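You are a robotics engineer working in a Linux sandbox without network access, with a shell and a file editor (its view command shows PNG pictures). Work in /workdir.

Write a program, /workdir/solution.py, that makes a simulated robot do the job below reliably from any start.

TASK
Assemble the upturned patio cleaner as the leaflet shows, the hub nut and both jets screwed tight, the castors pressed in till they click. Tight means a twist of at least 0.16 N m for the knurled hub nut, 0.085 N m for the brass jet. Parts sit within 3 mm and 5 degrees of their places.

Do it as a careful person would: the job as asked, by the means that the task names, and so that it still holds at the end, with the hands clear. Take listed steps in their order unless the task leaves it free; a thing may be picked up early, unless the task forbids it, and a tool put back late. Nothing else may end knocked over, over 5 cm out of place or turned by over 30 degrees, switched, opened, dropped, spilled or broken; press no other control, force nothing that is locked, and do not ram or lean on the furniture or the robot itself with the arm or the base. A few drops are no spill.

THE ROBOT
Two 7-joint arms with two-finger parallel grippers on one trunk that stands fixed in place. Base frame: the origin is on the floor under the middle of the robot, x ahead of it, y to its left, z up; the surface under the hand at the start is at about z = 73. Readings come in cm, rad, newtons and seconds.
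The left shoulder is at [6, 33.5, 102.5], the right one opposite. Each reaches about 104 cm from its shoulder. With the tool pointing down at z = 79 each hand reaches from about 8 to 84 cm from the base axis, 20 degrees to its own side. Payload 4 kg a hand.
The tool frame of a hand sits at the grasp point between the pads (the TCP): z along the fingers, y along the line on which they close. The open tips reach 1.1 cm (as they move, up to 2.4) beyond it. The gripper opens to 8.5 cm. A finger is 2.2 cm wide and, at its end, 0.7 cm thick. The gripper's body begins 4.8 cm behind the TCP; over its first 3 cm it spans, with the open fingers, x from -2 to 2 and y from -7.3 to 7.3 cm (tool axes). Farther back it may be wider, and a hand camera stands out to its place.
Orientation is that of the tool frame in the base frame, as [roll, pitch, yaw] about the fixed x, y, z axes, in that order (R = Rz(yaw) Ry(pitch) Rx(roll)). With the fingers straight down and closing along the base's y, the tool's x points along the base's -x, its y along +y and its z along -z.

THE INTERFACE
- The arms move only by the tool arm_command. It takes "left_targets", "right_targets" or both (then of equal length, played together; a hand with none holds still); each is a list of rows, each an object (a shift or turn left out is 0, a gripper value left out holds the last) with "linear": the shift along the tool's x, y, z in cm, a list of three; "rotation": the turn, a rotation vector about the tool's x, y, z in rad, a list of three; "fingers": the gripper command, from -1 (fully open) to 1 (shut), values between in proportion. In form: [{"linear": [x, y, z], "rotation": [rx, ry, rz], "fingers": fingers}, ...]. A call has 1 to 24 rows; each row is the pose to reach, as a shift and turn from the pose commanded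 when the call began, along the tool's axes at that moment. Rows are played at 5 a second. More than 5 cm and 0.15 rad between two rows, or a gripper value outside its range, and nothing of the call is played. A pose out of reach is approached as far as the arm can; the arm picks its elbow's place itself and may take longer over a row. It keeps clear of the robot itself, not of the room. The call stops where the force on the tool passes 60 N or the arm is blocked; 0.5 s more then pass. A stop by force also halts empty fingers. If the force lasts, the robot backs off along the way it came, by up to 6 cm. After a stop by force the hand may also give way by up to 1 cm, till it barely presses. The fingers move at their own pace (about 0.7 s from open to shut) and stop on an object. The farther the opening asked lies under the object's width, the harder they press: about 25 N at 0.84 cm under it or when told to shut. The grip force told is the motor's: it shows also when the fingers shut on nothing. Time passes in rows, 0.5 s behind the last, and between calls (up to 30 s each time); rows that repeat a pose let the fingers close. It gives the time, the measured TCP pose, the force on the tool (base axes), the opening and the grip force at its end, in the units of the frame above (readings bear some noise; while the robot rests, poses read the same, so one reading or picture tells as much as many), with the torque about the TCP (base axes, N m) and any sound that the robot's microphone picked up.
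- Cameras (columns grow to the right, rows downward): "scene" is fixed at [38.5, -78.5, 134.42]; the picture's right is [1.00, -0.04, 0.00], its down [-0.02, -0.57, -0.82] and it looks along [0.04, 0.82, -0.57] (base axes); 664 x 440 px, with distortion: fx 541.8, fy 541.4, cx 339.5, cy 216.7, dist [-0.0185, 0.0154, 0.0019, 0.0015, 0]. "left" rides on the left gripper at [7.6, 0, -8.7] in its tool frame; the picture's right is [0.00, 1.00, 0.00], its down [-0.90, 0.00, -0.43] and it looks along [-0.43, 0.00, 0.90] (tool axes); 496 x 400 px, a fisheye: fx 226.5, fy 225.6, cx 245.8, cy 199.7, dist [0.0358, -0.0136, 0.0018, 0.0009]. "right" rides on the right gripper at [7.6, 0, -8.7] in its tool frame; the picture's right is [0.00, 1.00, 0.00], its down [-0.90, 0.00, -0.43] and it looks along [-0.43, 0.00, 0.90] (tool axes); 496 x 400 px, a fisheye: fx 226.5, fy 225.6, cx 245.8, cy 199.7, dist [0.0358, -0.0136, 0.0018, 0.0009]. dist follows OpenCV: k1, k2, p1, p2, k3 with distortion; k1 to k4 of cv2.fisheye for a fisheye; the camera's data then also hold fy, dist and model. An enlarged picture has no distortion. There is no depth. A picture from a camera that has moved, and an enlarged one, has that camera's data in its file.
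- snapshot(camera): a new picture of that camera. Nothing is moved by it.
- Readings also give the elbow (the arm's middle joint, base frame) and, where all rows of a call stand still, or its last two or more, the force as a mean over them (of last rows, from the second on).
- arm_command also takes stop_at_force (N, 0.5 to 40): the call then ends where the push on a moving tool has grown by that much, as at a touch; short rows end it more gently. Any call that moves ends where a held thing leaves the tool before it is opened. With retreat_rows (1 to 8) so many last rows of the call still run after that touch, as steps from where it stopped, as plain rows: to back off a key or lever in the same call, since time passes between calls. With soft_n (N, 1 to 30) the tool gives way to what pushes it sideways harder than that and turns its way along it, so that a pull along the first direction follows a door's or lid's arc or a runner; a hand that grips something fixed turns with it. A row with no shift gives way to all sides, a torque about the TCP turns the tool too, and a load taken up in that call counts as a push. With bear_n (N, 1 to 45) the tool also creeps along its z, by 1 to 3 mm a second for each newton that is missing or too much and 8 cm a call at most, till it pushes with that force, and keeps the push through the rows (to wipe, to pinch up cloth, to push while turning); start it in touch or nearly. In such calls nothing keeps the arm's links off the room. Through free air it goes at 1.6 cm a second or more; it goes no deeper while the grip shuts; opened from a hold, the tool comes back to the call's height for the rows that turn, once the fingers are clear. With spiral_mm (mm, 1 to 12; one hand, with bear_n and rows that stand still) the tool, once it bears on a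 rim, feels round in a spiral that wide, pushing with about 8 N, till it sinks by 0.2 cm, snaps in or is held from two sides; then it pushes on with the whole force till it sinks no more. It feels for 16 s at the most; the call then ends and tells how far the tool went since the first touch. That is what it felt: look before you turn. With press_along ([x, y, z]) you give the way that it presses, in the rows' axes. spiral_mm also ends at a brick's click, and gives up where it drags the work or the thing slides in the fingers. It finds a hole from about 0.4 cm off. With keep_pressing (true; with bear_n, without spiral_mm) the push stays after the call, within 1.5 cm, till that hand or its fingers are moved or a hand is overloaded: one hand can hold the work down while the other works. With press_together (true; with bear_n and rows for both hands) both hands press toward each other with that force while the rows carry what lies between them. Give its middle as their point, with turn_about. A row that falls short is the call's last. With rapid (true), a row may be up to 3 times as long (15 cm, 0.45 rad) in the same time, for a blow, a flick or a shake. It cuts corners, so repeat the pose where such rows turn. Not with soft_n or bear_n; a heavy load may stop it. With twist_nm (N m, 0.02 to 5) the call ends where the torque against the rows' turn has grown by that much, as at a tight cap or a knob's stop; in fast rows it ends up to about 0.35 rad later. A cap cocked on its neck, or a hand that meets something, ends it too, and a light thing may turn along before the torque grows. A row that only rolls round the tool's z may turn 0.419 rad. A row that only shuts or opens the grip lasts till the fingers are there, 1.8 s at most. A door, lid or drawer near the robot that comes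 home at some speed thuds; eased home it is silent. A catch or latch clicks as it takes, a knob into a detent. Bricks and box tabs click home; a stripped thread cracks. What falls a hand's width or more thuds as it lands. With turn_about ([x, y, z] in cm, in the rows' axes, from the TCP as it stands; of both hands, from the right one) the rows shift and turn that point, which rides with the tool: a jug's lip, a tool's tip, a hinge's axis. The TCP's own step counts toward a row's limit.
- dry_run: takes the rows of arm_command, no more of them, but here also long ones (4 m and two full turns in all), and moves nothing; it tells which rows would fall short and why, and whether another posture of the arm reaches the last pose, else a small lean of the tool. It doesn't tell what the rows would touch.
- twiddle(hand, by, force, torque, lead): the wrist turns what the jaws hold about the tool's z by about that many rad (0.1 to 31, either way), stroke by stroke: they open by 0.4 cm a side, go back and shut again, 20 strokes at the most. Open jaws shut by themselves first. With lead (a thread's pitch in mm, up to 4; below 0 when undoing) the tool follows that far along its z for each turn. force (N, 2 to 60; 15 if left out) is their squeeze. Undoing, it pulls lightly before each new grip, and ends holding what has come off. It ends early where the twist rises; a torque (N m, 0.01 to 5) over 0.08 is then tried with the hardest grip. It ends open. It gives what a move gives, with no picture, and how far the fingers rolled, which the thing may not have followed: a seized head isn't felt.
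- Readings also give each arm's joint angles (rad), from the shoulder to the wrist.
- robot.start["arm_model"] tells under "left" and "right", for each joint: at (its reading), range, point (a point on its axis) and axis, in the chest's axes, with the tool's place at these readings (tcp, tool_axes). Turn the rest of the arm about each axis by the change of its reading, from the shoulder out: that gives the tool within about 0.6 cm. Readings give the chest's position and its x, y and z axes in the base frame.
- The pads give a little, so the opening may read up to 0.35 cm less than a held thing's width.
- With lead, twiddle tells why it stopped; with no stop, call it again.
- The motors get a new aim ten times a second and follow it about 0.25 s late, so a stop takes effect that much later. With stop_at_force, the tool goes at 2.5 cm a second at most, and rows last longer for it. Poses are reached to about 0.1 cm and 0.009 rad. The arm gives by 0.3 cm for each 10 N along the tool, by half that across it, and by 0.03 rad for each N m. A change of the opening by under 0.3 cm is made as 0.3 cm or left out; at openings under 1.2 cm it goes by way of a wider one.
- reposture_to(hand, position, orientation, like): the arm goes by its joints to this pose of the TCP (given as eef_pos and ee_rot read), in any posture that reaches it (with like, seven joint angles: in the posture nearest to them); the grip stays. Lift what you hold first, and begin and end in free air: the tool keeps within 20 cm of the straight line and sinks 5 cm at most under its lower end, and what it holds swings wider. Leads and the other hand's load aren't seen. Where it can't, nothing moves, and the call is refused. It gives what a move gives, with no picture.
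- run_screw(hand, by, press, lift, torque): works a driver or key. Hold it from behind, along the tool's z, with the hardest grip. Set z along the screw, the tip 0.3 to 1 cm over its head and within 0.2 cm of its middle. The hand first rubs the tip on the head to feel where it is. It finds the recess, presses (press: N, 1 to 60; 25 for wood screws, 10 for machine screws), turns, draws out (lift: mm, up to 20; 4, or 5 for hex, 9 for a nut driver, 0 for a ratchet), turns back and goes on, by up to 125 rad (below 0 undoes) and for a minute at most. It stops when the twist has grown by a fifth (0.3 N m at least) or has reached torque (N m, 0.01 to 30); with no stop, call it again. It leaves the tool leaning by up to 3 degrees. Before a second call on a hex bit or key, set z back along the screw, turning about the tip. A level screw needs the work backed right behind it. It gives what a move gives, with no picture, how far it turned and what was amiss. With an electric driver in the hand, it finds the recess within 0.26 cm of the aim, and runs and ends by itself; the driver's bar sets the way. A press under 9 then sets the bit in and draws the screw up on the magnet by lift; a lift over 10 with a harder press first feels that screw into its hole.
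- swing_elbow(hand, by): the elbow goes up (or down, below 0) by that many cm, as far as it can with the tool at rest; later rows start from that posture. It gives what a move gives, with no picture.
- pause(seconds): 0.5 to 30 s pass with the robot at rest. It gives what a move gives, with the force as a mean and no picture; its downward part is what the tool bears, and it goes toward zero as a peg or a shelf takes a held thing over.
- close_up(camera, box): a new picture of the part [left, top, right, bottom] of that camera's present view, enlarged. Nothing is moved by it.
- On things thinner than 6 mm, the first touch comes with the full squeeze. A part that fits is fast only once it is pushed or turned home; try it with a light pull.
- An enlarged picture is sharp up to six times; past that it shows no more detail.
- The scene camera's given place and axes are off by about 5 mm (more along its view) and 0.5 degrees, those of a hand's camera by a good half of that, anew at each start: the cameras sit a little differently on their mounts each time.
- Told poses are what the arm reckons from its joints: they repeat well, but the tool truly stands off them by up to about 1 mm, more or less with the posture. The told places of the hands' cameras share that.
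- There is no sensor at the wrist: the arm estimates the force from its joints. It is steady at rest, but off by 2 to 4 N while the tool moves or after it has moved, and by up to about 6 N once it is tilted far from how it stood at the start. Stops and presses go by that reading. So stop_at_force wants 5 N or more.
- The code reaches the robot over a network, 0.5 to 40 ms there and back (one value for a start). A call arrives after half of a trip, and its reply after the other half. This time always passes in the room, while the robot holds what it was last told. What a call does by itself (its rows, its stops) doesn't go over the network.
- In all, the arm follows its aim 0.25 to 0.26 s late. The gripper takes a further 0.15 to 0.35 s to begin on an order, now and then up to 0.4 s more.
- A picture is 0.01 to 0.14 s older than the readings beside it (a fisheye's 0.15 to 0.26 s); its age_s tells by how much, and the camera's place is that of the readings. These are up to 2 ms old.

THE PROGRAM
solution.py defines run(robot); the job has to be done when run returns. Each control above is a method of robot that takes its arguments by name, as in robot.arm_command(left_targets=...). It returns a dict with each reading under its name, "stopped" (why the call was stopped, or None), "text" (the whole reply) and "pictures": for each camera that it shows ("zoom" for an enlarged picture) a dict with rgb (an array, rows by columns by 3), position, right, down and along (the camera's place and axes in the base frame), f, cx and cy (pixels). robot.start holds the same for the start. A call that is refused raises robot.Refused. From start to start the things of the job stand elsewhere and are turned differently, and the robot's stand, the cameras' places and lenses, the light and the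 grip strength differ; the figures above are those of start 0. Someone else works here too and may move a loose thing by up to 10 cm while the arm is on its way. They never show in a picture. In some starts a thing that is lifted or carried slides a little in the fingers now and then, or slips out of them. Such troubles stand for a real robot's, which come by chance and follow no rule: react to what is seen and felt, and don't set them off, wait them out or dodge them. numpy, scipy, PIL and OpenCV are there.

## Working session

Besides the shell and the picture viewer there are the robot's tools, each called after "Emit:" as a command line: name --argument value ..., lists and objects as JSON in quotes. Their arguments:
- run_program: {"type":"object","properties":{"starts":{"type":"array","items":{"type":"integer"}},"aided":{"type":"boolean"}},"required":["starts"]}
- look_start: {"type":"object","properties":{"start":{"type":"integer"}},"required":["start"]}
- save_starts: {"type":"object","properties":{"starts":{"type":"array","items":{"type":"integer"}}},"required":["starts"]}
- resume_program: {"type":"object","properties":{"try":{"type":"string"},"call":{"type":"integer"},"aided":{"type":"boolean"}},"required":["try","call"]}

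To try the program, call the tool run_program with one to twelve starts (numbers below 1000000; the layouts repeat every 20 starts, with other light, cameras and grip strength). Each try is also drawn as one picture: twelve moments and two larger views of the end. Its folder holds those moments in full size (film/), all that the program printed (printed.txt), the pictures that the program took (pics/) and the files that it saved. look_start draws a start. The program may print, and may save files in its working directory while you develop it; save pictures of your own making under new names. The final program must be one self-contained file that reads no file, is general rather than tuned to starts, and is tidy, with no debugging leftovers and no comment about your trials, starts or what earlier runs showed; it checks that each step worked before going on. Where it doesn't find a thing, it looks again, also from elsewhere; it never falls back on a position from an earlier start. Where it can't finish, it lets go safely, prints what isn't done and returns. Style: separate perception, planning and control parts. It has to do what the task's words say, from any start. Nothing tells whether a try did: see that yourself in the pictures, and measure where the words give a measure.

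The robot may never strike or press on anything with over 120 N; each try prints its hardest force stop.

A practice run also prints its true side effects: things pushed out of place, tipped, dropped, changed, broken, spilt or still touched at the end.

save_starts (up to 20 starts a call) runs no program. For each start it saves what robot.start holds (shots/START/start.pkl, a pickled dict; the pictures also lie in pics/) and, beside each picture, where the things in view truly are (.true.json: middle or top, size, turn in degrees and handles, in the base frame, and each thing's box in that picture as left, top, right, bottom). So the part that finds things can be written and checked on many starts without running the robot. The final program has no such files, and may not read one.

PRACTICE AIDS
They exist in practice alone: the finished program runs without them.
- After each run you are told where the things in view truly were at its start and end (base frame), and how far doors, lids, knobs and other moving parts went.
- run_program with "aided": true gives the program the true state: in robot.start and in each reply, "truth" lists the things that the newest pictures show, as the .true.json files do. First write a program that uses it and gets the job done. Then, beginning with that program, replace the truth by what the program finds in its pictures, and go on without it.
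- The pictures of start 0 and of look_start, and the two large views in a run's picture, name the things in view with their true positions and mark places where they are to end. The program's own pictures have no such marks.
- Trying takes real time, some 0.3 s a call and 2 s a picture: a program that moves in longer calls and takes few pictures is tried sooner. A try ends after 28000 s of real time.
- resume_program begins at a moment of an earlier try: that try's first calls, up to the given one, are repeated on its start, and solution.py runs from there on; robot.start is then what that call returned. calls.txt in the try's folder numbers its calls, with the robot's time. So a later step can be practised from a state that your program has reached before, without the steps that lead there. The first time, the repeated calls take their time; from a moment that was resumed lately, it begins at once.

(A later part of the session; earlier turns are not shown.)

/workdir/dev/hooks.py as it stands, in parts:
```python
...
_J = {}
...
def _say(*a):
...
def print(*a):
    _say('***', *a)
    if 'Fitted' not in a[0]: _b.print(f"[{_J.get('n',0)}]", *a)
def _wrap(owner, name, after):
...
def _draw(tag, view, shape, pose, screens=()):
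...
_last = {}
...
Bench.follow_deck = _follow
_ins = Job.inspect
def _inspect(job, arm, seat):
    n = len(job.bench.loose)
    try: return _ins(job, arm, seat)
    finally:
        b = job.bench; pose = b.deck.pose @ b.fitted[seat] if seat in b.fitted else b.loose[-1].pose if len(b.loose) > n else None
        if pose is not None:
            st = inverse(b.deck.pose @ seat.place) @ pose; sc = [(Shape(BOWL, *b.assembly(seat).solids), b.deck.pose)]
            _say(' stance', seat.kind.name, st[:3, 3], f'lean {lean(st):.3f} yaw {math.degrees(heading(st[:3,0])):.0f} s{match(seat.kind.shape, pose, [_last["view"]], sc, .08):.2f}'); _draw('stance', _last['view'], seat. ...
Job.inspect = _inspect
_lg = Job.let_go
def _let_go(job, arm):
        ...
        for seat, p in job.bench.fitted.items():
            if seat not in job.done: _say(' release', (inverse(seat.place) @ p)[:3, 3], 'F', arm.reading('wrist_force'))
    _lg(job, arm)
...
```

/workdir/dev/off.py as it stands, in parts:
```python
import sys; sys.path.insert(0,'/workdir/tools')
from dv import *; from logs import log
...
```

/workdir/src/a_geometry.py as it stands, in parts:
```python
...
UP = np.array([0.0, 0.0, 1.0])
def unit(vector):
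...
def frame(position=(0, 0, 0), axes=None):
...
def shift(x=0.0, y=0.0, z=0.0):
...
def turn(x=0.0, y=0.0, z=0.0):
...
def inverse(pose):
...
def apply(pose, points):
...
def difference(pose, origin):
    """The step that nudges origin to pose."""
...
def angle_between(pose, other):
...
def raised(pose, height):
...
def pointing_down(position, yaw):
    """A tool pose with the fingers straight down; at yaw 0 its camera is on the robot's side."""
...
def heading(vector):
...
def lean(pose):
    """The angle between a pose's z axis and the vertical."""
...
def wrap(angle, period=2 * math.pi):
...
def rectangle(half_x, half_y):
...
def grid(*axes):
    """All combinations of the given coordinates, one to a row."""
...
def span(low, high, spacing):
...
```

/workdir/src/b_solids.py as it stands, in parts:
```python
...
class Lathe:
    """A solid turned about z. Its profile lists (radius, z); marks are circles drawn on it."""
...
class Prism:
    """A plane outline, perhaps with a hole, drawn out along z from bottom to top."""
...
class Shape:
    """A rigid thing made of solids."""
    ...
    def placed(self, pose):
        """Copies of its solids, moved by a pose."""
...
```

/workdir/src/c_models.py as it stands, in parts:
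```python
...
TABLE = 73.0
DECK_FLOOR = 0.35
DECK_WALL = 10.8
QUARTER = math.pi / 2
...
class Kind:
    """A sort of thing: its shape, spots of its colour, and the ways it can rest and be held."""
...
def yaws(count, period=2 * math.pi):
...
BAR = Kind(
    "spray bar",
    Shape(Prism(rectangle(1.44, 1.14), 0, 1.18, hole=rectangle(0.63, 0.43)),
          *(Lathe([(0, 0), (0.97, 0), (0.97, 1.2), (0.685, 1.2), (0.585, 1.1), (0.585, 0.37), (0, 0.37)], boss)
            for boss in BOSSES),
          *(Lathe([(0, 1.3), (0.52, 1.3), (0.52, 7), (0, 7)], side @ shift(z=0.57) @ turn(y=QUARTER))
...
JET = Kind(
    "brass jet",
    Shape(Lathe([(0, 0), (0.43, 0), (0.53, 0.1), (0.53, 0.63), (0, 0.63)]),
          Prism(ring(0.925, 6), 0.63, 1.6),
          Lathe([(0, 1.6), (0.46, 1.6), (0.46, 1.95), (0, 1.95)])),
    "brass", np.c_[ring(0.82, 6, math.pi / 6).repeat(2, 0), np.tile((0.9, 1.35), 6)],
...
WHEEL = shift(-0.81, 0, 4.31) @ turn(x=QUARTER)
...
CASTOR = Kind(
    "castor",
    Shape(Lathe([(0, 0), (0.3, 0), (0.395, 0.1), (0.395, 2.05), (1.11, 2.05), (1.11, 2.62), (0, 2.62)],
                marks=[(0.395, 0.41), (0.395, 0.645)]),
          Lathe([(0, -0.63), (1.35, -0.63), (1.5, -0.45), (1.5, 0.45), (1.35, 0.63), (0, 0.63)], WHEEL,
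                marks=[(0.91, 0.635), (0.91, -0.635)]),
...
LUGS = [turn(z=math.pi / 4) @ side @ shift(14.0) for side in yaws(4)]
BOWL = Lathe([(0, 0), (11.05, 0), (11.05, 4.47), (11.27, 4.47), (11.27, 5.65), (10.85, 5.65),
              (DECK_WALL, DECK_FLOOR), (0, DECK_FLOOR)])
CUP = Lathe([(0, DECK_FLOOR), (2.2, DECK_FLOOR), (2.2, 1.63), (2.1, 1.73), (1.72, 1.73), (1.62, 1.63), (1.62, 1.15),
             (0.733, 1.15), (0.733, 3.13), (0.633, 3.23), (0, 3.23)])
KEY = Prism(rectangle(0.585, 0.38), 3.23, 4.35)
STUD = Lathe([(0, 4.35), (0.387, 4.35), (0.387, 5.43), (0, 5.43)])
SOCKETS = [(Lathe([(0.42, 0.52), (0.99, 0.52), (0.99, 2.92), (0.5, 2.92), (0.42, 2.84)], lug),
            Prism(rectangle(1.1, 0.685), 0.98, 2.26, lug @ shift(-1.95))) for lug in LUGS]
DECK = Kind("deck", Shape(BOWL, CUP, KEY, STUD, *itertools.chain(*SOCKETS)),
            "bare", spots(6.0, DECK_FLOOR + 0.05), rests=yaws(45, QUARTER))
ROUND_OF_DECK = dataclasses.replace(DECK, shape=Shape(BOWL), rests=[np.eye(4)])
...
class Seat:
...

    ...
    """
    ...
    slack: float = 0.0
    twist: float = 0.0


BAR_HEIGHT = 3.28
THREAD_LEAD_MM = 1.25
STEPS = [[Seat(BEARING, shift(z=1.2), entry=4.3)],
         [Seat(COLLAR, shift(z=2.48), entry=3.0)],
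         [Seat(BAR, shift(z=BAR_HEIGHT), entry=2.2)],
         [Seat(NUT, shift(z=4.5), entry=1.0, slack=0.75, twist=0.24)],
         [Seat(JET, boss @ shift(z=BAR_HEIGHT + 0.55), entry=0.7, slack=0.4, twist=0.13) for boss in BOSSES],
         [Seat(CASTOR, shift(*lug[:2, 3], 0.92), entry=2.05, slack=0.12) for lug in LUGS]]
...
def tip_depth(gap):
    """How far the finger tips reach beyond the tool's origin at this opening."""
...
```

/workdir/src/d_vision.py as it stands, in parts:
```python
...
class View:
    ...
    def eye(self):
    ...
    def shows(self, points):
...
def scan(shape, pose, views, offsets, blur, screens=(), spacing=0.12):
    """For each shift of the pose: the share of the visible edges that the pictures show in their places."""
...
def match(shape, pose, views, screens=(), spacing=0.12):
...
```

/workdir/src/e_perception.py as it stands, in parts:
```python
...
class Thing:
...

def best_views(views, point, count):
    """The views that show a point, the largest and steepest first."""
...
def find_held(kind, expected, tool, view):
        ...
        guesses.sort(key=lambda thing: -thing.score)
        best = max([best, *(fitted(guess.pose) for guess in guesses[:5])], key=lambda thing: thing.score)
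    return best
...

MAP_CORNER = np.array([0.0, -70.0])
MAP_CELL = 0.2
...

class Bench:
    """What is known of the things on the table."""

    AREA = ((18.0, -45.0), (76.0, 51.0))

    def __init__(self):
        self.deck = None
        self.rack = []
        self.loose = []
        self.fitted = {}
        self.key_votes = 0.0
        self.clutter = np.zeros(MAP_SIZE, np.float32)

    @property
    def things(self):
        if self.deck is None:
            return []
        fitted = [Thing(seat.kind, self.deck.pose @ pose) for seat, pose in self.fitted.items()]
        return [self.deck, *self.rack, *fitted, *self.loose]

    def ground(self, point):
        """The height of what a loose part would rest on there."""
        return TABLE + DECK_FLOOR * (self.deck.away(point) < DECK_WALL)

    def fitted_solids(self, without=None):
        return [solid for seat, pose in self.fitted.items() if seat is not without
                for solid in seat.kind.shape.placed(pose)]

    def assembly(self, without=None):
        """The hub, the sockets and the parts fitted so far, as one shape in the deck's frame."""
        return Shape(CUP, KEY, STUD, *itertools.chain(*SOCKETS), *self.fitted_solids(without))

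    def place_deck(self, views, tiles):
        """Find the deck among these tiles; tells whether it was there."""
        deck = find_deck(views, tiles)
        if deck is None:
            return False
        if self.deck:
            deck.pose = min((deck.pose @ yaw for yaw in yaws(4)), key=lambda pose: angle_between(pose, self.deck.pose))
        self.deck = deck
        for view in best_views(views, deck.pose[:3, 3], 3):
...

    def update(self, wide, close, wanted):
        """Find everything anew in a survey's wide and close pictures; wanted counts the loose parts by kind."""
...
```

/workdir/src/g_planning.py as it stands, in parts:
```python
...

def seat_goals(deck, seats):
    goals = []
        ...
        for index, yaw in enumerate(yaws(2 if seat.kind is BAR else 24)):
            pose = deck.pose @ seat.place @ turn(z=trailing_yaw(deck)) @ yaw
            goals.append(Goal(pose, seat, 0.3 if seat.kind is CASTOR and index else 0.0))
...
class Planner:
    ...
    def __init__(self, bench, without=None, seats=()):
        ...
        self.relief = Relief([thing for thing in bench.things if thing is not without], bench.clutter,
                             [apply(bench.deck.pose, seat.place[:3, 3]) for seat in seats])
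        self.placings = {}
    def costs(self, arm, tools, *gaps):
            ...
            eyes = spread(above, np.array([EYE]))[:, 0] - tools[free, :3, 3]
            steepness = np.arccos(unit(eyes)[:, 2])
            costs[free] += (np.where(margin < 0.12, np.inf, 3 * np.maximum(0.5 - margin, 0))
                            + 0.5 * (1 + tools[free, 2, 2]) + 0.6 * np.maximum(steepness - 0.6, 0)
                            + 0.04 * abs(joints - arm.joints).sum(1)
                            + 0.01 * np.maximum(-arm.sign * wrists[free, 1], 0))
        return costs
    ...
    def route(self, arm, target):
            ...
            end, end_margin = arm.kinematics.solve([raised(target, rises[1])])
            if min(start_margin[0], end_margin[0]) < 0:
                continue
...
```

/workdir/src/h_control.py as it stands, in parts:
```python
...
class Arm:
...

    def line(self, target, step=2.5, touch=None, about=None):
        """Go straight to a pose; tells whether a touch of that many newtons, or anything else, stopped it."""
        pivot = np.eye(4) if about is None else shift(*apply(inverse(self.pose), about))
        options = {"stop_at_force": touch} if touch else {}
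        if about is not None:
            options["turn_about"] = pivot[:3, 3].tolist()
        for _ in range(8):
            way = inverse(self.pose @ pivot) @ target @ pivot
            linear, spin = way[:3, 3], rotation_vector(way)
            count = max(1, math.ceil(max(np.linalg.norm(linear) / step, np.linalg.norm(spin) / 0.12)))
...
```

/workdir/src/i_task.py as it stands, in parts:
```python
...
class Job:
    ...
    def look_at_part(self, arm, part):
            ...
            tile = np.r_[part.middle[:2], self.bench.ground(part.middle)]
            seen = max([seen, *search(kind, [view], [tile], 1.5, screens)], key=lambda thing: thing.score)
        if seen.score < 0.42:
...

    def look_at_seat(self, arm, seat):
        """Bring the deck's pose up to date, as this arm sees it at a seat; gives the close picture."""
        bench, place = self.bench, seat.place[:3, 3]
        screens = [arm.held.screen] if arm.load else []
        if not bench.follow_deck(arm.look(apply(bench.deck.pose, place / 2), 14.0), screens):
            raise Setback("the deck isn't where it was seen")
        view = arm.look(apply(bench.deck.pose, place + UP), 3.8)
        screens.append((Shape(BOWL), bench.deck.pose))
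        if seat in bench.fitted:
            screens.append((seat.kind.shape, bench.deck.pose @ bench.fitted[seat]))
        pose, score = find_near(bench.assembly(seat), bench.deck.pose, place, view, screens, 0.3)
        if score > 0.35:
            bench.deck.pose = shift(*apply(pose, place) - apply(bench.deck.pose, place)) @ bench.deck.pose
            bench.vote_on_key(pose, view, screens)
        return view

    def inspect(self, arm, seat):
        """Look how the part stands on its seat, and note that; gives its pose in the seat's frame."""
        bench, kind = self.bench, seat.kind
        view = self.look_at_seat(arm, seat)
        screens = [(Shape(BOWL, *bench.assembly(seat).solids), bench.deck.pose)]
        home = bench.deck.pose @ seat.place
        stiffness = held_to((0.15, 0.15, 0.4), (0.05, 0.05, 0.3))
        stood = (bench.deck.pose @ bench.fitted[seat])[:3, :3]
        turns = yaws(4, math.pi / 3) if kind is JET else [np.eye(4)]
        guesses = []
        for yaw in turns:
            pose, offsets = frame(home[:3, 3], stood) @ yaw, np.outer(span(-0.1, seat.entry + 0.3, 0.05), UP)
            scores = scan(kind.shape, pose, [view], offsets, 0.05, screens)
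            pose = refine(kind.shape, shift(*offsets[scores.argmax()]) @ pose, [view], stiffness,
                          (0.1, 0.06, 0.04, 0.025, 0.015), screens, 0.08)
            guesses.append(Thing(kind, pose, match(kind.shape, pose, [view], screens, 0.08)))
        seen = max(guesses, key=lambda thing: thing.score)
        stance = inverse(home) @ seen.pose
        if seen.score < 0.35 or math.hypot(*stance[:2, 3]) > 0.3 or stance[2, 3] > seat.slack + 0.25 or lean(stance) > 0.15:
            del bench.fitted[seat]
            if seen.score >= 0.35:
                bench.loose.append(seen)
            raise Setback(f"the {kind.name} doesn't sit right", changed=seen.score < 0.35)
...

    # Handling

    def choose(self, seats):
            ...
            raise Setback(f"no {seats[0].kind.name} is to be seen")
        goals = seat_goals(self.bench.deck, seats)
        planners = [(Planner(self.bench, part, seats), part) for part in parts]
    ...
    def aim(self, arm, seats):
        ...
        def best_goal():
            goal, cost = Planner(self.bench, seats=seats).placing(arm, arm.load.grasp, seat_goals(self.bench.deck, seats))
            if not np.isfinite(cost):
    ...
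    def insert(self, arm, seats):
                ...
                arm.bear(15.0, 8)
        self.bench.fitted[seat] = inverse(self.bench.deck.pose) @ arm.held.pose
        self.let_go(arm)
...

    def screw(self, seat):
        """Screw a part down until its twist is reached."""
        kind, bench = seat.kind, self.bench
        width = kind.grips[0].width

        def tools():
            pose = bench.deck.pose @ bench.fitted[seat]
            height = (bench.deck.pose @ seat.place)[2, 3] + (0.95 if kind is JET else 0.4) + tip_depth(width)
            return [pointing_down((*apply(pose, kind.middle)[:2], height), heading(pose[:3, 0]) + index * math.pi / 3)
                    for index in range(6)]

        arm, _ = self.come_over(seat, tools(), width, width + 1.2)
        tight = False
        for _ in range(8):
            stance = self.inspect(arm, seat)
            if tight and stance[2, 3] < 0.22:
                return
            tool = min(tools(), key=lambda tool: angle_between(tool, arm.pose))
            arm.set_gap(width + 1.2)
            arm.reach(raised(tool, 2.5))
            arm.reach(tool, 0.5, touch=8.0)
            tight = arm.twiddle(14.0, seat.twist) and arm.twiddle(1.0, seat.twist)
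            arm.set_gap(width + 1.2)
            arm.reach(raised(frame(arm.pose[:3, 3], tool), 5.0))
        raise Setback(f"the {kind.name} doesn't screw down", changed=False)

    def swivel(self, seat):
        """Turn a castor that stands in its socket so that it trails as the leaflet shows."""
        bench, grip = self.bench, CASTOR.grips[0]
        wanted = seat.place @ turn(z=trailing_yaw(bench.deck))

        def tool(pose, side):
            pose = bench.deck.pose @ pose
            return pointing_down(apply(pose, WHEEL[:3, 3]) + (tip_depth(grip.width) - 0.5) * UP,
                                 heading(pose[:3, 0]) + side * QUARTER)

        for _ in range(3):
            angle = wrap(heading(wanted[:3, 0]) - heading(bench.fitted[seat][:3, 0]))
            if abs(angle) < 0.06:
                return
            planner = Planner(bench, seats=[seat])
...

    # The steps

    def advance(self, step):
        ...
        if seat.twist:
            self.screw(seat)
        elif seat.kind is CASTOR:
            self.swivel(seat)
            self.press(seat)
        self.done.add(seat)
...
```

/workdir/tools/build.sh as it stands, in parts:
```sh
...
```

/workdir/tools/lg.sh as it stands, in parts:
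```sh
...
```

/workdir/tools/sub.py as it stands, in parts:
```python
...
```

```bash
cd /workdir; sh tools/lg.sh 016_start2 340 370; tail -8 runs/016_start2/calls.txt | cut -c1-250; echo; sh tools/lg.sh 016_start3 125 204; grep -h "twiddle" runs/016_*/log.txt | grep "14.0" | sed 's/.*twiddle//' | cut -c1-150
```

```text
[341] seat s0.81 [-0. -0.07 0.12 0. -0. -0. ] deckz 73.12 | deck s0.65 [-0.35 0. 0.04 -0.05]
[344] held s0.63 [-0.04 -0. -0.08 -0. 0. -0. ] gap [1.85]
[346] seat s0.64 [ 0.13 -0.19 0.1 -0. -0. 0.01] deckz 73.08 | deck s0.67 [ 0.02 0.07 -0.11 -0.01]
[348] release [-0.04 0.02 0.31] F [-0.6, -0.3, 1.2]
[349] TRUE brass jet [49.8 -7.5 78.3] 32.0 tilt 0
[353] seat s0.84 [ 0.05 0.07 0.05 0. -0. 0. ] deckz 73.06 | deck s0.66 [-0.14 0.19 -0.1 0.02]
[353] stance brass jet [ 0.02 -0. 0.44] lean 0.017 yaw -180 s0.82
[360] seat s0.72 [-0.16 0.03 0.01 0. 0. -0. ] deckz 72.93 | deck s0.63 [-0.1 -0.06 -0.13 0.04]
[360] stance brass jet [-0. -0.03 0.52] lean 0.013 yaw 179 s0.85
[364] TRUE brass jet [49.6 -7.4 78. ] -108.0 tilt 0
[364] twiddle {'by': 14.0} [49.56, -7.35, 79.88] F [-2.1, 1.2, -0.2] gap 2.48 fingers rolled: 13.963 | strokes: 7
[367] *** Setback: the right hand fell short
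[369] *** Setback: the right arm can't reach its pose
[369] *** Setback: the right arm can't reach its pose
[369] *** Setback: the right arm can't reach its pose
[369] *** Setback: the right arm can't reach its pose
[369] *** Setback: the right arm can't reach its pose
[369] *** Setback: the right arm can't reach its pose
[369] *** Setback: the right arm can't reach its pose
[369] *** Setback: the right arm can't reach its pose
[369] *** Not done: brass jet, castor, castor, castor, castor
362 771.5 s arm_command
363 773.2 s arm_command
364 835.4 s twiddle
365 836.3 s arm_command
366 838.5 s arm_command
367 839.3 s arm_command
368 840.6 s arm_command
369 841.7 s arm_command

[125] {'bear_n': 15.0} [55.9, 4.64, 78.01] F [-1.5, 1.4, 14.2] gap 2.81 
[125] release [ 0.01 -0.05 -0.1 ] F [-1.5, 1.4, 14.2]
[126] TRUE seal collar [55.9 4.6 75.9] -33.0 tilt 0
[130] seat s0.83 [-0.02 -0.01 0.04 0. -0. -0. ] deckz 73.03 | deck s0.63 [-0. 0.01 -0.02 -0. ]
[130] stance blue collar [-0.01 -0.02 -0.03] lean 0.008 yaw -60 s0.90
[130] *** Fitted: blue collar
[130] CHOOSE spray bar [50.22 26.5 73.59] left cost 1.36 grasp 1.19 spare 1.4 pick tilt 1d camyaw 5 place tilt 0d camyaw -89 [55.84 4.61 76.31] seat
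[135] part spray bar s0.66 [ 0.01 0.06 -0.01 -0. 0. 0. ]
[139] part spray bar s0.67 [ 0.01 -0.02 -0.02 -0. 0. 0. ]
[143] TRUE spray bar [51.8 18.5 73.7] -178.0 tilt 5
[143] {} [50.31, 26.54, 85.25] F [1.4, 0.0, 1.2] gap 0.0 stopped in row 6 (left hand): the held thing left the tool; the commanded pose is now the measured one
[143] *** Setback: the spray bar left the fingers
[204] seat s0.67 [ 0.09 -0.05 0.06 0.01 -0. -0. ] deckz 73.03 | deck s0.63 [-0. 0.01 -0.02 -0. ]
[204] seat s0.69 [-0.17 0.07 0.04 0.01 0.01 -0. ] deckz 73.01 | deck s0.63 [-0. 0.01 -0.02 -0. ]
[204] survey True votes 0.6 
 deck 56.0,4.5,75.8 92 s0.66 
 castor rack 52.2,-13.3,74.1 -0 s0.87 
 spray bar 51.8,18.3,73.6 2 s0.59 
 hub nut 37.2,2.0,73.7 0 s0.90 
 brass jet 67.5,-10.1,73.8 141 s0.65 
 brass jet 46.6,-19.5,73.8 112 s0.59 
 castor 40.5,18.1,73.9 -3 s0.71 
 castor 54.8,-20.0,73.9 -96 s0.69 
 castor 39.5,-16.0,73.9 160 s0.67 
 castor 64.6,-19.2,73.9 -109 s0.63
[204] *** Setback: there is no way to take the spray bar
 {'by': 14.0} [41.27, 3.15, 79.93] F [-0.5, 0.3, -0.3] gap 4.19 fingers rolled: 13.998 | strokes: 6
 {'by': 14.0} [41.21, 3.1, 79.9] F [-0.3, 1.1, 0.7] gap 4.19 fingers rolled: 13.998 | strokes: 6
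 {'by': 14.0} [41.26, 3.11, 79.94] F [-1.6, 0.8, 0.0] gap 4.19 fingers rolled: 9.442 | strokes: 6 | stopped: the twist at the wrist rose to the torque
 {'by': 14.0} [42.4, -4.5, 80.59] F [-2.6, 0.4, -0.7] gap 2.48 fingers rolled: 13.998 | strokes: 6
 {'by': 14.0} [42.14, -4.66, 80.26] F [0.2, 0.3, 0.6] gap 2.51 fingers rolled: 4.381 | strokes: 4 | stopped: the twist at the wrist rose to the torque
 {'by': 14.0} [40.42, 10.85, 79.96] F [-1.3, 0.0, -0.7] gap 2.48 fingers rolled: 13.998 | strokes: 6
 {'by': 14.0} [40.37, 10.86, 79.94] F [0.2, 2.4, -1.0] gap 2.48 fingers rolled: 4.625 | strokes: 4 | stopped: the twist at the wrist rose to the torqu
 {'by': 14.0} [48.0, 8.51, 79.86] F [1.0, 0.5, -1.1] gap 4.15 fingers rolled: 13.998 | strokes: 6
 {'by': 14.0} [47.99, 8.49, 79.86] F [2.0, -0.7, 0.4] gap 4.2 fingers rolled: 13.998 | strokes: 6
 {'by': 14.0} [48.0, 8.53, 80.02] F [0.2, 2.0, 1.6] gap 4.2 fingers rolled: 9.303 | strokes: 6 | stopped: the twist at the wrist rose to the torque as
 {'by': 14.0} [48.25, 16.36, 80.62] F [0.8, 0.8, -1.8] gap 2.47 fingers rolled: 13.998 | strokes: 6
 {'by': 14.0} [48.46, 16.35, 80.25] F [3.1, 0.5, -0.3] gap 2.47 fingers rolled: 4.224 | strokes: 4 | stopped: the twist at the wrist rose to the torqu
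 {'by': 14.0} [49.42, 0.34, 79.97] F [-1.1, -1.4, 0.3] gap 4.16 fingers rolled: 13.998 | strokes: 6
 {'by': 14.0} [49.46, 0.34, 80.01] F [-0.9, 1.8, -0.8] gap 4.2 fingers rolled: 13.998 | strokes: 6
 {'by': 14.0} [49.5, 0.29, 80.02] F [-2.1, 1.3, -0.1] gap 4.2 fingers rolled: 9.529 | strokes: 5 | stopped: the twist at the wrist rose to the torque 
 {'by': 14.0} [49.25, 8.1, 80.35] F [-1.1, 0.9, 0.9] gap 2.48 fingers rolled: 13.998 | strokes: 6
 {'by': 14.0} [49.37, 8.01, 80.11] F [-1.5, 0.1, -1.1] gap 2.48 fingers rolled: 4.695 | strokes: 4 | stopped: the twist at the wrist rose to the torqu
 {'by': 14.0} [49.56, -7.35, 79.88] F [-2.1, 1.2, -0.2] gap 2.48 fingers rolled: 13.963 | strokes: 7
 {'by': 14.0} [43.76, 8.44, 79.88] F [-0.6, 0.6, -0.5] gap 4.21 fingers rolled: 13.998 | strokes: 6
 {'by': 14.0} [43.71, 8.44, 79.89] F [-0.1, 0.1, -1.3] gap 4.21 fingers rolled: 13.806 | strokes: 7
 {'by': 14.0} [43.7, 8.28, 80.09] F [-0.5, -0.2, -1.1] gap 4.21 fingers rolled: 9.128 | strokes: 6 | stopped: the twist at the wrist rose to the torqu
 {'by': 14.0} [43.47, 0.59, 80.47] F [-0.4, -0.4, -0.2] gap 2.48 fingers rolled: 13.998 | strokes: 6
 {'by': 14.0} [43.28, 0.52, 80.34] F [0.4, 0.1, -0.8] gap 2.48 fingers rolled: 4.59 | strokes: 4 | stopped: the twist at the wrist rose to the torque 
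 {'by': 14.0} [48.14, 8.45, 80.21] F [0.0, -1.2, -0.9] gap 4.16 fingers rolled: 13.998 | strokes: 6
 {'by': 14.0} [48.09, 8.46, 80.16] F [0.3, -0.5, 0.5] gap 4.2 fingers rolled: 13.998 | strokes: 6
 {'by': 14.0} [48.08, 8.49, 80.17] F [0.3, -0.3, -0.6] gap 4.2 fingers rolled: 9.529 | strokes: 5 | stopped: the twist at the wrist rose to the torque
 {'by': 14.0} [48.06, 0.77, 81.02] F [2.7, 2.1, 1.3] gap 0.91 fingers rolled: 11.519 | strokes: 5 | stopped: the grip shut on nothing
 {'by': 14.0} [48.21, 0.82, 80.85] F [2.2, 2.0, 0.8] gap 0.91 fingers rolled: 7.086 | strokes: 4 | stopped: the grip shut on nothing
 {'by': 14.0} [48.03, 0.73, 80.22] F [2.9, 1.1, 1.4] gap 2.49 fingers rolled: 0.035 | strokes: 2 | stopped: the twist at the wrist rose to the torque 
 {'by': 14.0} [48.72, 16.2, 79.94] F [0.2, -0.1, -0.1] gap 2.49 fingers rolled: 12.444 | strokes: 9
 {'by': 14.0} [48.82, 16.29, 80.13] F [-0.1, -0.5, -0.1] gap 2.49 fingers rolled: 4.957 | strokes: 4 | stopped: the twist at the wrist rose to the tor
```

```bash
cd /workdir; python3 - <<'E'
import sys;sys.path.insert(0,'/workdir/tools')
from sub import sub
sub('c','''    twist: float = 0.0

''','''    twist: float = 0.0

    @property
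    def swings(self):
        """Whether it goes along with the bar's play on the spindle's key."""
        return self.kind in (BAR, JET)

''','''shift(z=BAR_HEIGHT + 0.55), entry=0.7, slack=0.4''','''shift(z=BAR_HEIGHT + 0.52), entry=0.75, slack=0.42''')
s=open('src/e_perception.py').read()
a=s.index('class Bench:'); b=s.index('    def update(')
s=s[:a]+'''class Bench:
    """What is known of the things on the table. fitted holds each fitted part's pose in its seat's frame."""

    AREA = ((18.0, -45.0), (76.0, 51.0))

    def __init__(self):
        self.deck = None
        self.rack = []
        self.loose = []
        self.fitted = {}
        self.key_votes = 0.0
        self.bar_play = 0.0
        self.clutter = np.zeros(MAP_SIZE, np.float32)

    def place(self, seat):
        """A seat's pose in the deck's frame."""
        return turn(z=self.bar_play * seat.swings) @ seat.place

    def home(self, seat):
        return self.deck.pose @ self.place(seat)

    def part_on(self, seat):
        return Thing(seat.kind, self.home(seat) @ self.fitted[seat])

    @property
    def things(self):
        return [self.deck, *self.rack, *map(self.part_on, self.fitted), *self.loose] if self.deck else []

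    def ground(self, point):
        """The height of what a loose part would rest on there."""
        return TABLE + DECK_FLOOR * (self.deck.away(point) < DECK_WALL)

    def solids_on(self, seats):
        """The solids of the parts on these seats, in the deck's frame."""
        return [solid for seat in seats for solid in seat.kind.shape.placed(self.place(seat) @ self.fitted[seat])]

    def assembly(self, *without):
        """The hub, the sockets and the parts fitted so far, as one shape in the deck's frame."""
        return Shape(*HUB, *SOCKETS, *self.solids_on(seat for seat in self.fitted if seat not in without))

    def place_deck(self, views, tiles):
        """Find the deck among these tiles; tells whether it was there."""
        deck = find_deck(views, tiles)
        if deck is None:
            return False
        if self.deck:
            deck.pose = min((deck.pose @ yaw for yaw in yaws(4)), key=lambda pose: angle_between(pose, self.deck.pose))
        self.deck = deck
        for view in best_views(views, deck.pose[:3, 3], 3):
            self.vote_on_key(find_near(self.assembly(), deck.pose, (0, 0, 3), view, [], 0.5)[0], view)
        return True

    def follow_deck(self, view, screens):
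        """Follow the small slides and turns of deck and bar in a wide picture; tells whether they are still there."""
        swinging = [seat for seat in self.fitted if seat.swings]
        shape = Shape(BOWL, *self.assembly(*swinging).solids)
        flat = shift(*self.deck.pose[:2, 3], TABLE) @ turn(z=heading(self.deck.pose[:3, 0]))
        offsets = grid(span(-1.2, 1.2, 0.15), span(-1.2, 1.2, 0.15), [0.0])
        guesses = []
        for yaw in span(-0.06, 0.06, 0.03):
            scores = scan(shape, flat @ turn(z=yaw), [view], offsets, 0.1, screens, 0.4) - 0.15 * abs(yaw)
            guesses.append(Thing(DECK, shift(*offsets[scores.argmax()]) @ flat @ turn(z=yaw), scores.max()))
        pose = refine(shape, surest(guesses).pose, [view], held_to((0.4, 0.4, 0.04), (0.001, 0.001, 0.03)),
                      (0.12, 0.07, 0.04), screens, 0.3)
        self.deck.score = match(shape, pose, [view], screens, 0.3)
        if self.deck.score < 0.35:
            return False
        self.deck.pose = pose
        if swinging:
            bar, screens = Shape(*self.solids_on(swinging)), [*screens, (shape, pose)]
            self.bar_play += max(span(-0.1, 0.1, 0.008) - self.bar_play, key=lambda yaw: scan(
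                bar, pose @ turn(z=yaw), [view], np.zeros((1, 3)), 0.07, screens, 0.3)[0])
        return True

    def vote_on_key(self, pose, view, screens=()):
        """Weigh this picture's word on which way the spindle's key points, until the bar is on it."""
        if any(seat.swings for seat in self.fitted):
            return
        hub = Shape(*HUB, *self.solids_on(self.fitted))
        self.key_votes += match(hub, pose, [view], screens) - match(hub, pose @ turn(z=QUARTER), [view], screens)
        if self.key_votes < 0:
            self.deck.pose, self.key_votes = self.deck.pose @ turn(z=QUARTER), -self.key_votes

'''+s[b:]
open('src/e_perception.py','w').write(s)
sub('e','''def best_views(''','''def surest(things):
    return max(things, key=lambda thing: thing.score)


def best_views(''','''best = max([best, *(fitted(guess.pose) for guess in guesses[:5])], key=lambda thing: thing.score)''','''best = surest([best, *(fitted(guess.pose) for guess in guesses[:5])])''',
'''MAP_CORNER = ''','''def find_seated(seat, home, yaw, view, screens):
    """The part that stands on a seat or over it, most likely turned by this yaw."""
    kind = seat.kind
    offsets = np.outer(span(-0.2, seat.entry + 0.3, 0.05), UP)

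    def guessed(pose):
        scores = scan(kind.shape, pose, [view], offsets, 0.06, screens)
        return Thing(kind, shift(*offsets[scores.argmax()]) @ pose, scores.max())

    def fitted(guess):
        pose = refine(kind.shape, guess.pose, [view], held_to((0.15, 0.15, 0.4), (0.05, 0.05, 0.3)),
                      (0.1, 0.06, 0.04, 0.025, 0.015), screens, 0.08)
        tinted = tint_shares(kind, pose, [view], np.zeros((1, 3)), screens)[0] if kind is not CASTOR else 1.0
        return Thing(kind, pose, match(kind.shape, pose, [view], screens, 0.08) * min(1.0, tinted / 0.3))

    best = fitted(guessed(home @ turn(z=yaw)))
    if kind is JET or kind is CASTOR and best.score < 0.55:
        guesses = [guessed(home @ other) for other in (yaws(4, math.pi / 3) if kind is JET else yaws(24))]
        best = surest([best, *map(fitted, sorted(guesses, key=lambda thing: -thing.score)[:3])])
    return best


MAP_CORNER = ''')
sub('c','''CUP = Lathe([(0, DECK_FLOOR), (2.2, DECK_FLOOR), (2.2, 1.63), (2.1, 1.73), (1.72, 1.73), (1.62, 1.63), (1.62, 1.15),
             (0.733, 1.15), (0.733, 3.13), (0.633, 3.23), (0, 3.23)])
KEY = Prism(rectangle(0.585, 0.38), 3.23, 4.35)
STUD = Lathe([(0, 4.35), (0.387, 4.35), (0.387, 5.43), (0, 5.43)])
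SOCKETS = [(Lathe([(0.42, 0.52), (0.99, 0.52), (0.99, 2.92), (0.5, 2.92), (0.42, 2.84)], lug),
            Prism(rectangle(1.1, 0.685), 0.98, 2.26, lug @ shift(-1.95))) for lug in LUGS]
DECK = Kind("deck", Shape(BOWL, CUP, KEY, STUD, *itertools.chain(*SOCKETS)),
''','''HUB = [Lathe([(0, DECK_FLOOR), (2.2, DECK_FLOOR), (2.2, 1.63), (2.1, 1.73), (1.72, 1.73), (1.62, 1.63), (1.62, 1.15),
              (0.733, 1.15), (0.733, 3.13), (0.633, 3.23), (0, 3.23)]),
       Prism(rectangle(0.585, 0.38), 3.23, 4.35),
       Lathe([(0, 4.35), (0.387, 4.35), (0.387, 5.43), (0, 5.43)])]
SOCKETS = [solid for lug in LUGS for solid in (
    Lathe([(0.42, 0.52), (0.99, 0.52), (0.99, 2.92), (0.5, 2.92), (0.42, 2.84)], lug),
    Prism(rectangle(1.1, 0.685), 0.98, 2.26, lug @ shift(-1.95)))]
DECK = Kind("deck", Shape(BOWL, *HUB, *SOCKETS),
''')
sub('g','''def seat_goals(deck, seats):''','''def seat_goals(bench, seats):''',
'''pose = deck.pose @ seat.place @ turn(z=trailing_yaw(deck)) @ yaw''','''pose = bench.home(seat) @ turn(z=trailing_yaw(bench.deck)) @ yaw''',
'''[apply(bench.deck.pose, seat.place[:3, 3]) for seat in seats])''','''[bench.home(seat)[:3, 3] for seat in seats])''',
'''            steepness = np.arccos(unit(eyes)[:, 2])
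''','''            steepness = np.arccos(unit(eyes)[:, 2])
            at_hand = [math.hypot(*way[:2]) < 1.5 and np.linalg.norm(way[3:]) < 0.14
                       for way in (difference(tool, arm.pose) for tool in tools[free])]
''','''+ 0.04 * abs(joints - arm.joints).sum(1)
''','''+ 0.04 * abs(joints - arm.joints).sum(1) - 0.5 * np.array(at_hand)
''','''if min(start_margin[0], end_margin[0]) < 0:''','''if start_margin[0] < -0.3 or end_margin[0] < 0:''')
sub('h','''    def line(self, target, step=2.5, touch=None, about=None):
        """Go straight to a pose; tells whether a touch of that many newtons, or anything else, stopped it."""
        pivot = np.eye(4) if about is None else shift(*apply(inverse(self.pose), about))
        options = {"stop_at_force": touch} if touch else {}
        if about is not None:
            options["turn_about"] = pivot[:3, 3].tolist()
        for _ in range(8):
            way = inverse(self.pose @ pivot) @ target @ pivot
''','''    def line(self, target, step=2.5, touch=None):
        """Go straight to a pose; tells whether a touch of that many newtons, or anything else, stopped it."""
        options = {"stop_at_force": touch} if touch else {}
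        for _ in range(8):
            way = inverse(self.pose) @ target
''')
s=open('src/i_task.py').read()
a=s.index('    def look_at_seat('); b=s.index('    # Handling')
s=s[:a]+'''    def look_at_seat(self, arm, seat):
        """Bring the deck's pose up to date, as this arm sees it at a seat; gives the close picture."""
        bench = self.bench
        screens = [arm.held.screen] if arm.load else []
        if not bench.follow_deck(arm.look((bench.deck.pose + bench.home(seat))[:3, 3] / 2, 14.0), screens):
            raise Setback("the deck isn't where it was seen")
        view = arm.look(bench.home(seat)[:3, 3] + UP, 3.8)
        screens.append((Shape(BOWL), bench.deck.pose))
        if seat in bench.fitted:
            screens.append(bench.part_on(seat).screen)
        place = bench.place(seat)[:3, 3]
        for reach in (0.3, 1.0):
            pose, score = find_near(bench.assembly(seat), bench.deck.pose, place, view, screens, reach)
            if score > 0.4:
                bench.deck.pose = shift(*apply(pose, place) - bench.home(seat)[:3, 3]) @ bench.deck.pose
                bench.vote_on_key(pose, view, screens)
                return view
            if seat in bench.fitted:
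                return view
        raise Setback(f"the {seat.kind.name}'s seat can't be made out")

    def inspect(self, arm, seat):
        """Look how the part stands on its seat, and note that; gives its height over its place."""
        bench = self.bench
        view = self.look_at_seat(arm, seat)
        screens = [(Shape(BOWL, *bench.assembly(seat).solids), bench.deck.pose)]
        seen = find_seated(seat, bench.home(seat), heading(bench.fitted.pop(seat)[:3, 0]), view, screens)
        if seen.score < 0.4:
            raise Setback(f"the {seat.kind.name} isn't on its seat")
        stance = inverse(bench.home(seat)) @ seen.pose
        if math.hypot(*stance[:2, 3]) > 0.35 or stance[2, 3] > seat.slack + 0.35 or lean(stance) > 0.15:
            bench.loose.append(seen)
            raise Setback(f"the {seat.kind.name} doesn't sit right", changed=False)
        yaw = 0.0 if seat.kind is BAR else heading(stance[:3, 0])
        bench.fitted[seat] = shift(z=np.clip(stance[2, 3], 0, seat.slack)) @ turn(z=yaw)
        return stance[2, 3]

'''+s[b:]
a=s.index('    def screw('); b=s.index('    # The steps')
s=s[:a]+'''    def screw(self, seat):
        """Screw a part down until its twist is reached."""
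        bench, width = self.bench, seat.kind.grips[0].width
        height = (0.9 if seat.kind is JET else 0.4) + tip_depth(width)

        def tools():
            yaw = heading(bench.part_on(seat).pose[:3, 0])
            return [pointing_down(bench.home(seat)[:3, 3] + height * UP, yaw + side * math.pi / 3) for side in range(6)]

        for _ in range(6):
            arm, _ = self.come_over(seat, tools(), width, width + 1.2)
            self.inspect(arm, seat)
            tool = min(tools(), key=lambda tool: angle_between(tool, arm.pose))
            arm.set_gap(width + 1.2)
            arm.reach(raised(tool, 2.5))
            tight = False
            for _ in range(3):
                arm.reach(frame(tool[:3, 3], arm.pose), 0.5, touch=8.0)
                tight = arm.twiddle(1.0 if tight else 7.0, seat.twist) and (tight or arm.twiddle(1.0, seat.twist))
                arm.set_gap(width + 1.2)
                if tight:
                    break
            arm.rise(5.0)
            if self.inspect(arm, seat) < 0.22 and tight:
                return
        raise Setback(f"the {seat.kind.name} doesn't screw down", changed=False)

    def swivel(self, seat):
        """Turn a castor that stands in its socket, by its wheel's faces, till it trails as the leaflet shows."""
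        bench, width = self.bench, 1.26

        def tool(yaw):
            pose = bench.part_on(seat).pose
            return pointing_down(pose[:3, 3] + (WHEEL[2, 3] + 0.7 + tip_depth(width)) * UP, heading(pose[:3, 0]) + yaw)

        def error():
            return wrap(trailing_yaw(bench.deck) - heading(bench.fitted[seat][:3, 0]))

        for _ in range(3):
            if abs(error()) < 0.05:
                return
            arm, side = self.come_over(seat, [tool(0.0), tool(math.pi)], width + 1.2)
            self.inspect(arm, seat)
            start, sweep = tool(side * math.pi), error()
            room = arm.kinematics.limits[6] - arm.joints[6]
            sweep = np.clip(sweep, 0.15 - room[1], -0.15 - room[0])
            arm.set_gap(width + 1.2)
            arm.reach(raised(start, 1.5))
            arm.reach(start, 0.5, touch=8.0)
            arm.set_gap(width - 0.3)
            for _ in range(2):
                arm.line(arm.pose @ turn(z=-sweep / 2), touch=15.0)
            bench.fitted[seat] = bench.fitted[seat] @ turn(z=sweep)
            self.let_go(arm)
            self.inspect(arm, seat)

    def press(self, seat):
        """Press a castor's wheel with the shut fingers until it clicks."""
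        def tool(yaw):
            top = apply(self.bench.part_on(seat).pose, (-0.6, 0, WHEEL[2, 3] + 1.5))
            return pointing_down(top + tip_depth(0.0) * UP, yaw)

        angles = np.arange(12) * math.pi / 6
        arm, index = self.come_over(seat, [raised(tool(yaw), 0.2) for yaw in angles], 0.0)
        arm.set_gap(4.0)
        self.inspect(arm, seat)
        for force in (30.0, 37.0, 44.0):
            arm.set_gap(0.0)
            arm.reach(raised(tool(angles[index]), 0.6), 1.0)
            arm.line(raised(tool(angles[index]), -0.3), 0.15, touch=6.0)
            arm.bear(force, 16)
            arm.reach(raised(tool(angles[index]), 5.0), touch=None)
            arm.set_gap(4.0)
            if self.inspect(arm, seat) < 0.25 and self.link.clicks > self.clicks_before[seat]:
                return
        raise Setback("the castor doesn't click", changed=False)

    def centre_bar(self, seat):
        """Shut the fingers on the bar's tube where it should be, which takes up its play on the key."""
        bench = self.bench

        def tools():
            middle = bench.deck.pose @ seat.place
            return [pointing_down(apply(middle, (x, 0, 0.1 + tip_depth(1.0))), heading(middle[:3, 0]) + yaw)
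                    for x in (-5.0, 5.0) for yaw in (0.0, math.pi)]

        for _ in range(2):
            if abs(bench.bar_play) < 0.025:
                return
            arm, index = self.come_over(seat, [raised(tool, 1.5) for tool in tools()], 3.2)
            arm.set_gap(3.2)
            self.look_at_seat(arm, seat)
            arm.reach(raised(tools()[index], 2.5))
            arm.reach(tools()[index], 0.5, touch=8.0)
            arm.set_gap(0.9)
            self.let_go(arm)
            self.lift(arm)
            self.look_at_seat(arm, seat)

'''+s[b:]
open('src/i_task.py','w').write(s)
sub('i','''goals = seat_goals(self.bench.deck, seats)''','''goals = seat_goals(self.bench, seats)''',
'''arm.load.grasp, seat_goals(self.bench.deck, seats))''','''arm.load.grasp, seat_goals(self.bench, seats))''',
'''self.bench.fitted[seat] = inverse(self.bench.deck.pose) @ arm.held.pose''','''self.bench.fitted[seat] = inverse(self.bench.home(seat)) @ arm.held.pose''',
'''seen = max([seen, *search(kind, [view], [tile], 1.5, screens)], key=lambda thing: thing.score)''','''seen = surest([seen, *search(kind, [view], [tile], 1.5, screens)])''',
'''                tight = arm.twiddle(1.0 if tight else 7.0, seat.twist) and (tight or arm.twiddle(1.0, seat.twist))
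''','''                tight = arm.twiddle(7.0, seat.twist) and arm.twiddle(1.0, seat.twist)
''','''            tight = False
            for _ in range(3):
                arm.reach(frame''','''            for _ in range(3):
                arm.reach(frame''',
'''            self.screw(seat)
''','''            self.screw(seat)
            if seat.kind is JET and self.done.union([seat]).issuperset(step):
                self.centre_bar(STEPS[2][0])
''')
sub('/workdir/dev/hooks.py','''_ins = Job.inspect
def _inspect(job, arm, seat):
    n = len(job.bench.loose)
    try: return _ins(job, arm, seat)
    finally:
        b = job.bench; pose = b.deck.pose @ b.fitted[seat] if seat in b.fitted else b.loose[-1].pose if len(b.loose) > n else None
        if pose is not None:
            st = inverse(b.deck.pose @ seat.place) @ pose; sc = [(Shape(BOWL, *b.assembly(seat).solids), b.deck.pose)]
            _say(' stance', seat.kind.name, st[:3, 3], f'lean {lean(st):.3f} yaw {math.degrees(heading(st[:3,0])):.0f} s{match(seat.kind.shape, pose, [_last["view"]], sc, .08):.2f}'); _draw('stance', _last['view'], seat.kind.shape, pose, sc)
Job.inspect = _inspect
''','''def _seated(r, seat, home, yaw, view, screens):
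    st = inverse(home) @ r.pose
    _say(' stance', seat.kind.name, st[:3, 3], f'lean {lean(st):.3f} yaw {math.degrees(heading(st[:3,0])):.0f} s{r.score:.2f}'); _draw('stance', view, seat.kind.shape, r.pose, screens)
_wrap(None, 'find_seated', _seated)
''','''(inverse(seat.place) @ p)[:3, 3]''','''p[:3, 3]''','''[[0,1,2,5]]}\'''','''[[0,1,2,5]]} play {math.degrees(b.bar_play):.1f}\'''',
'''    if 'Fitted' not in a[0]: _b.print(f"[{_J.get('n',0)}]", *a)''','''    if 'Fitted' not in a[0] and _J.get('said') != a: _b.print(f"[{_J.get('n',0)}]", *a)
    _J['said'] = a''')
E
sh tools/build.sh; grep -n "CUP\|KEY\b\|STUD" src/*.py
```

```text
2002 solution.py
```

```bash
cd /workdir; python3 - <<'E'
import sys;sys.path.insert(0,'/workdir/tools')
from sub import sub
sub('i','''                self.centre_bar(STEPS[2][0])
''','''                self.once(self.centre_bar, STEPS[2][0])
''','''            self.swivel(seat)
''','''            self.once(self.swivel, seat)
''','''    def advance(self, step):''','''    def once(self, touch_up, seat):
        """Make one attempt at something that the job can do without."""
        if seat not in self.touched_up:
            self.touched_up.add(seat)
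            touch_up(seat)

    def advance(self, step):''','''        self.done = set()
''','''        self.done = set()
        self.touched_up = set()
''','SETBACKS_ALLOWED = 7','SETBACKS_ALLOWED = 4')
E
sh tools/build.sh
```

```text
2009 solution.py
```

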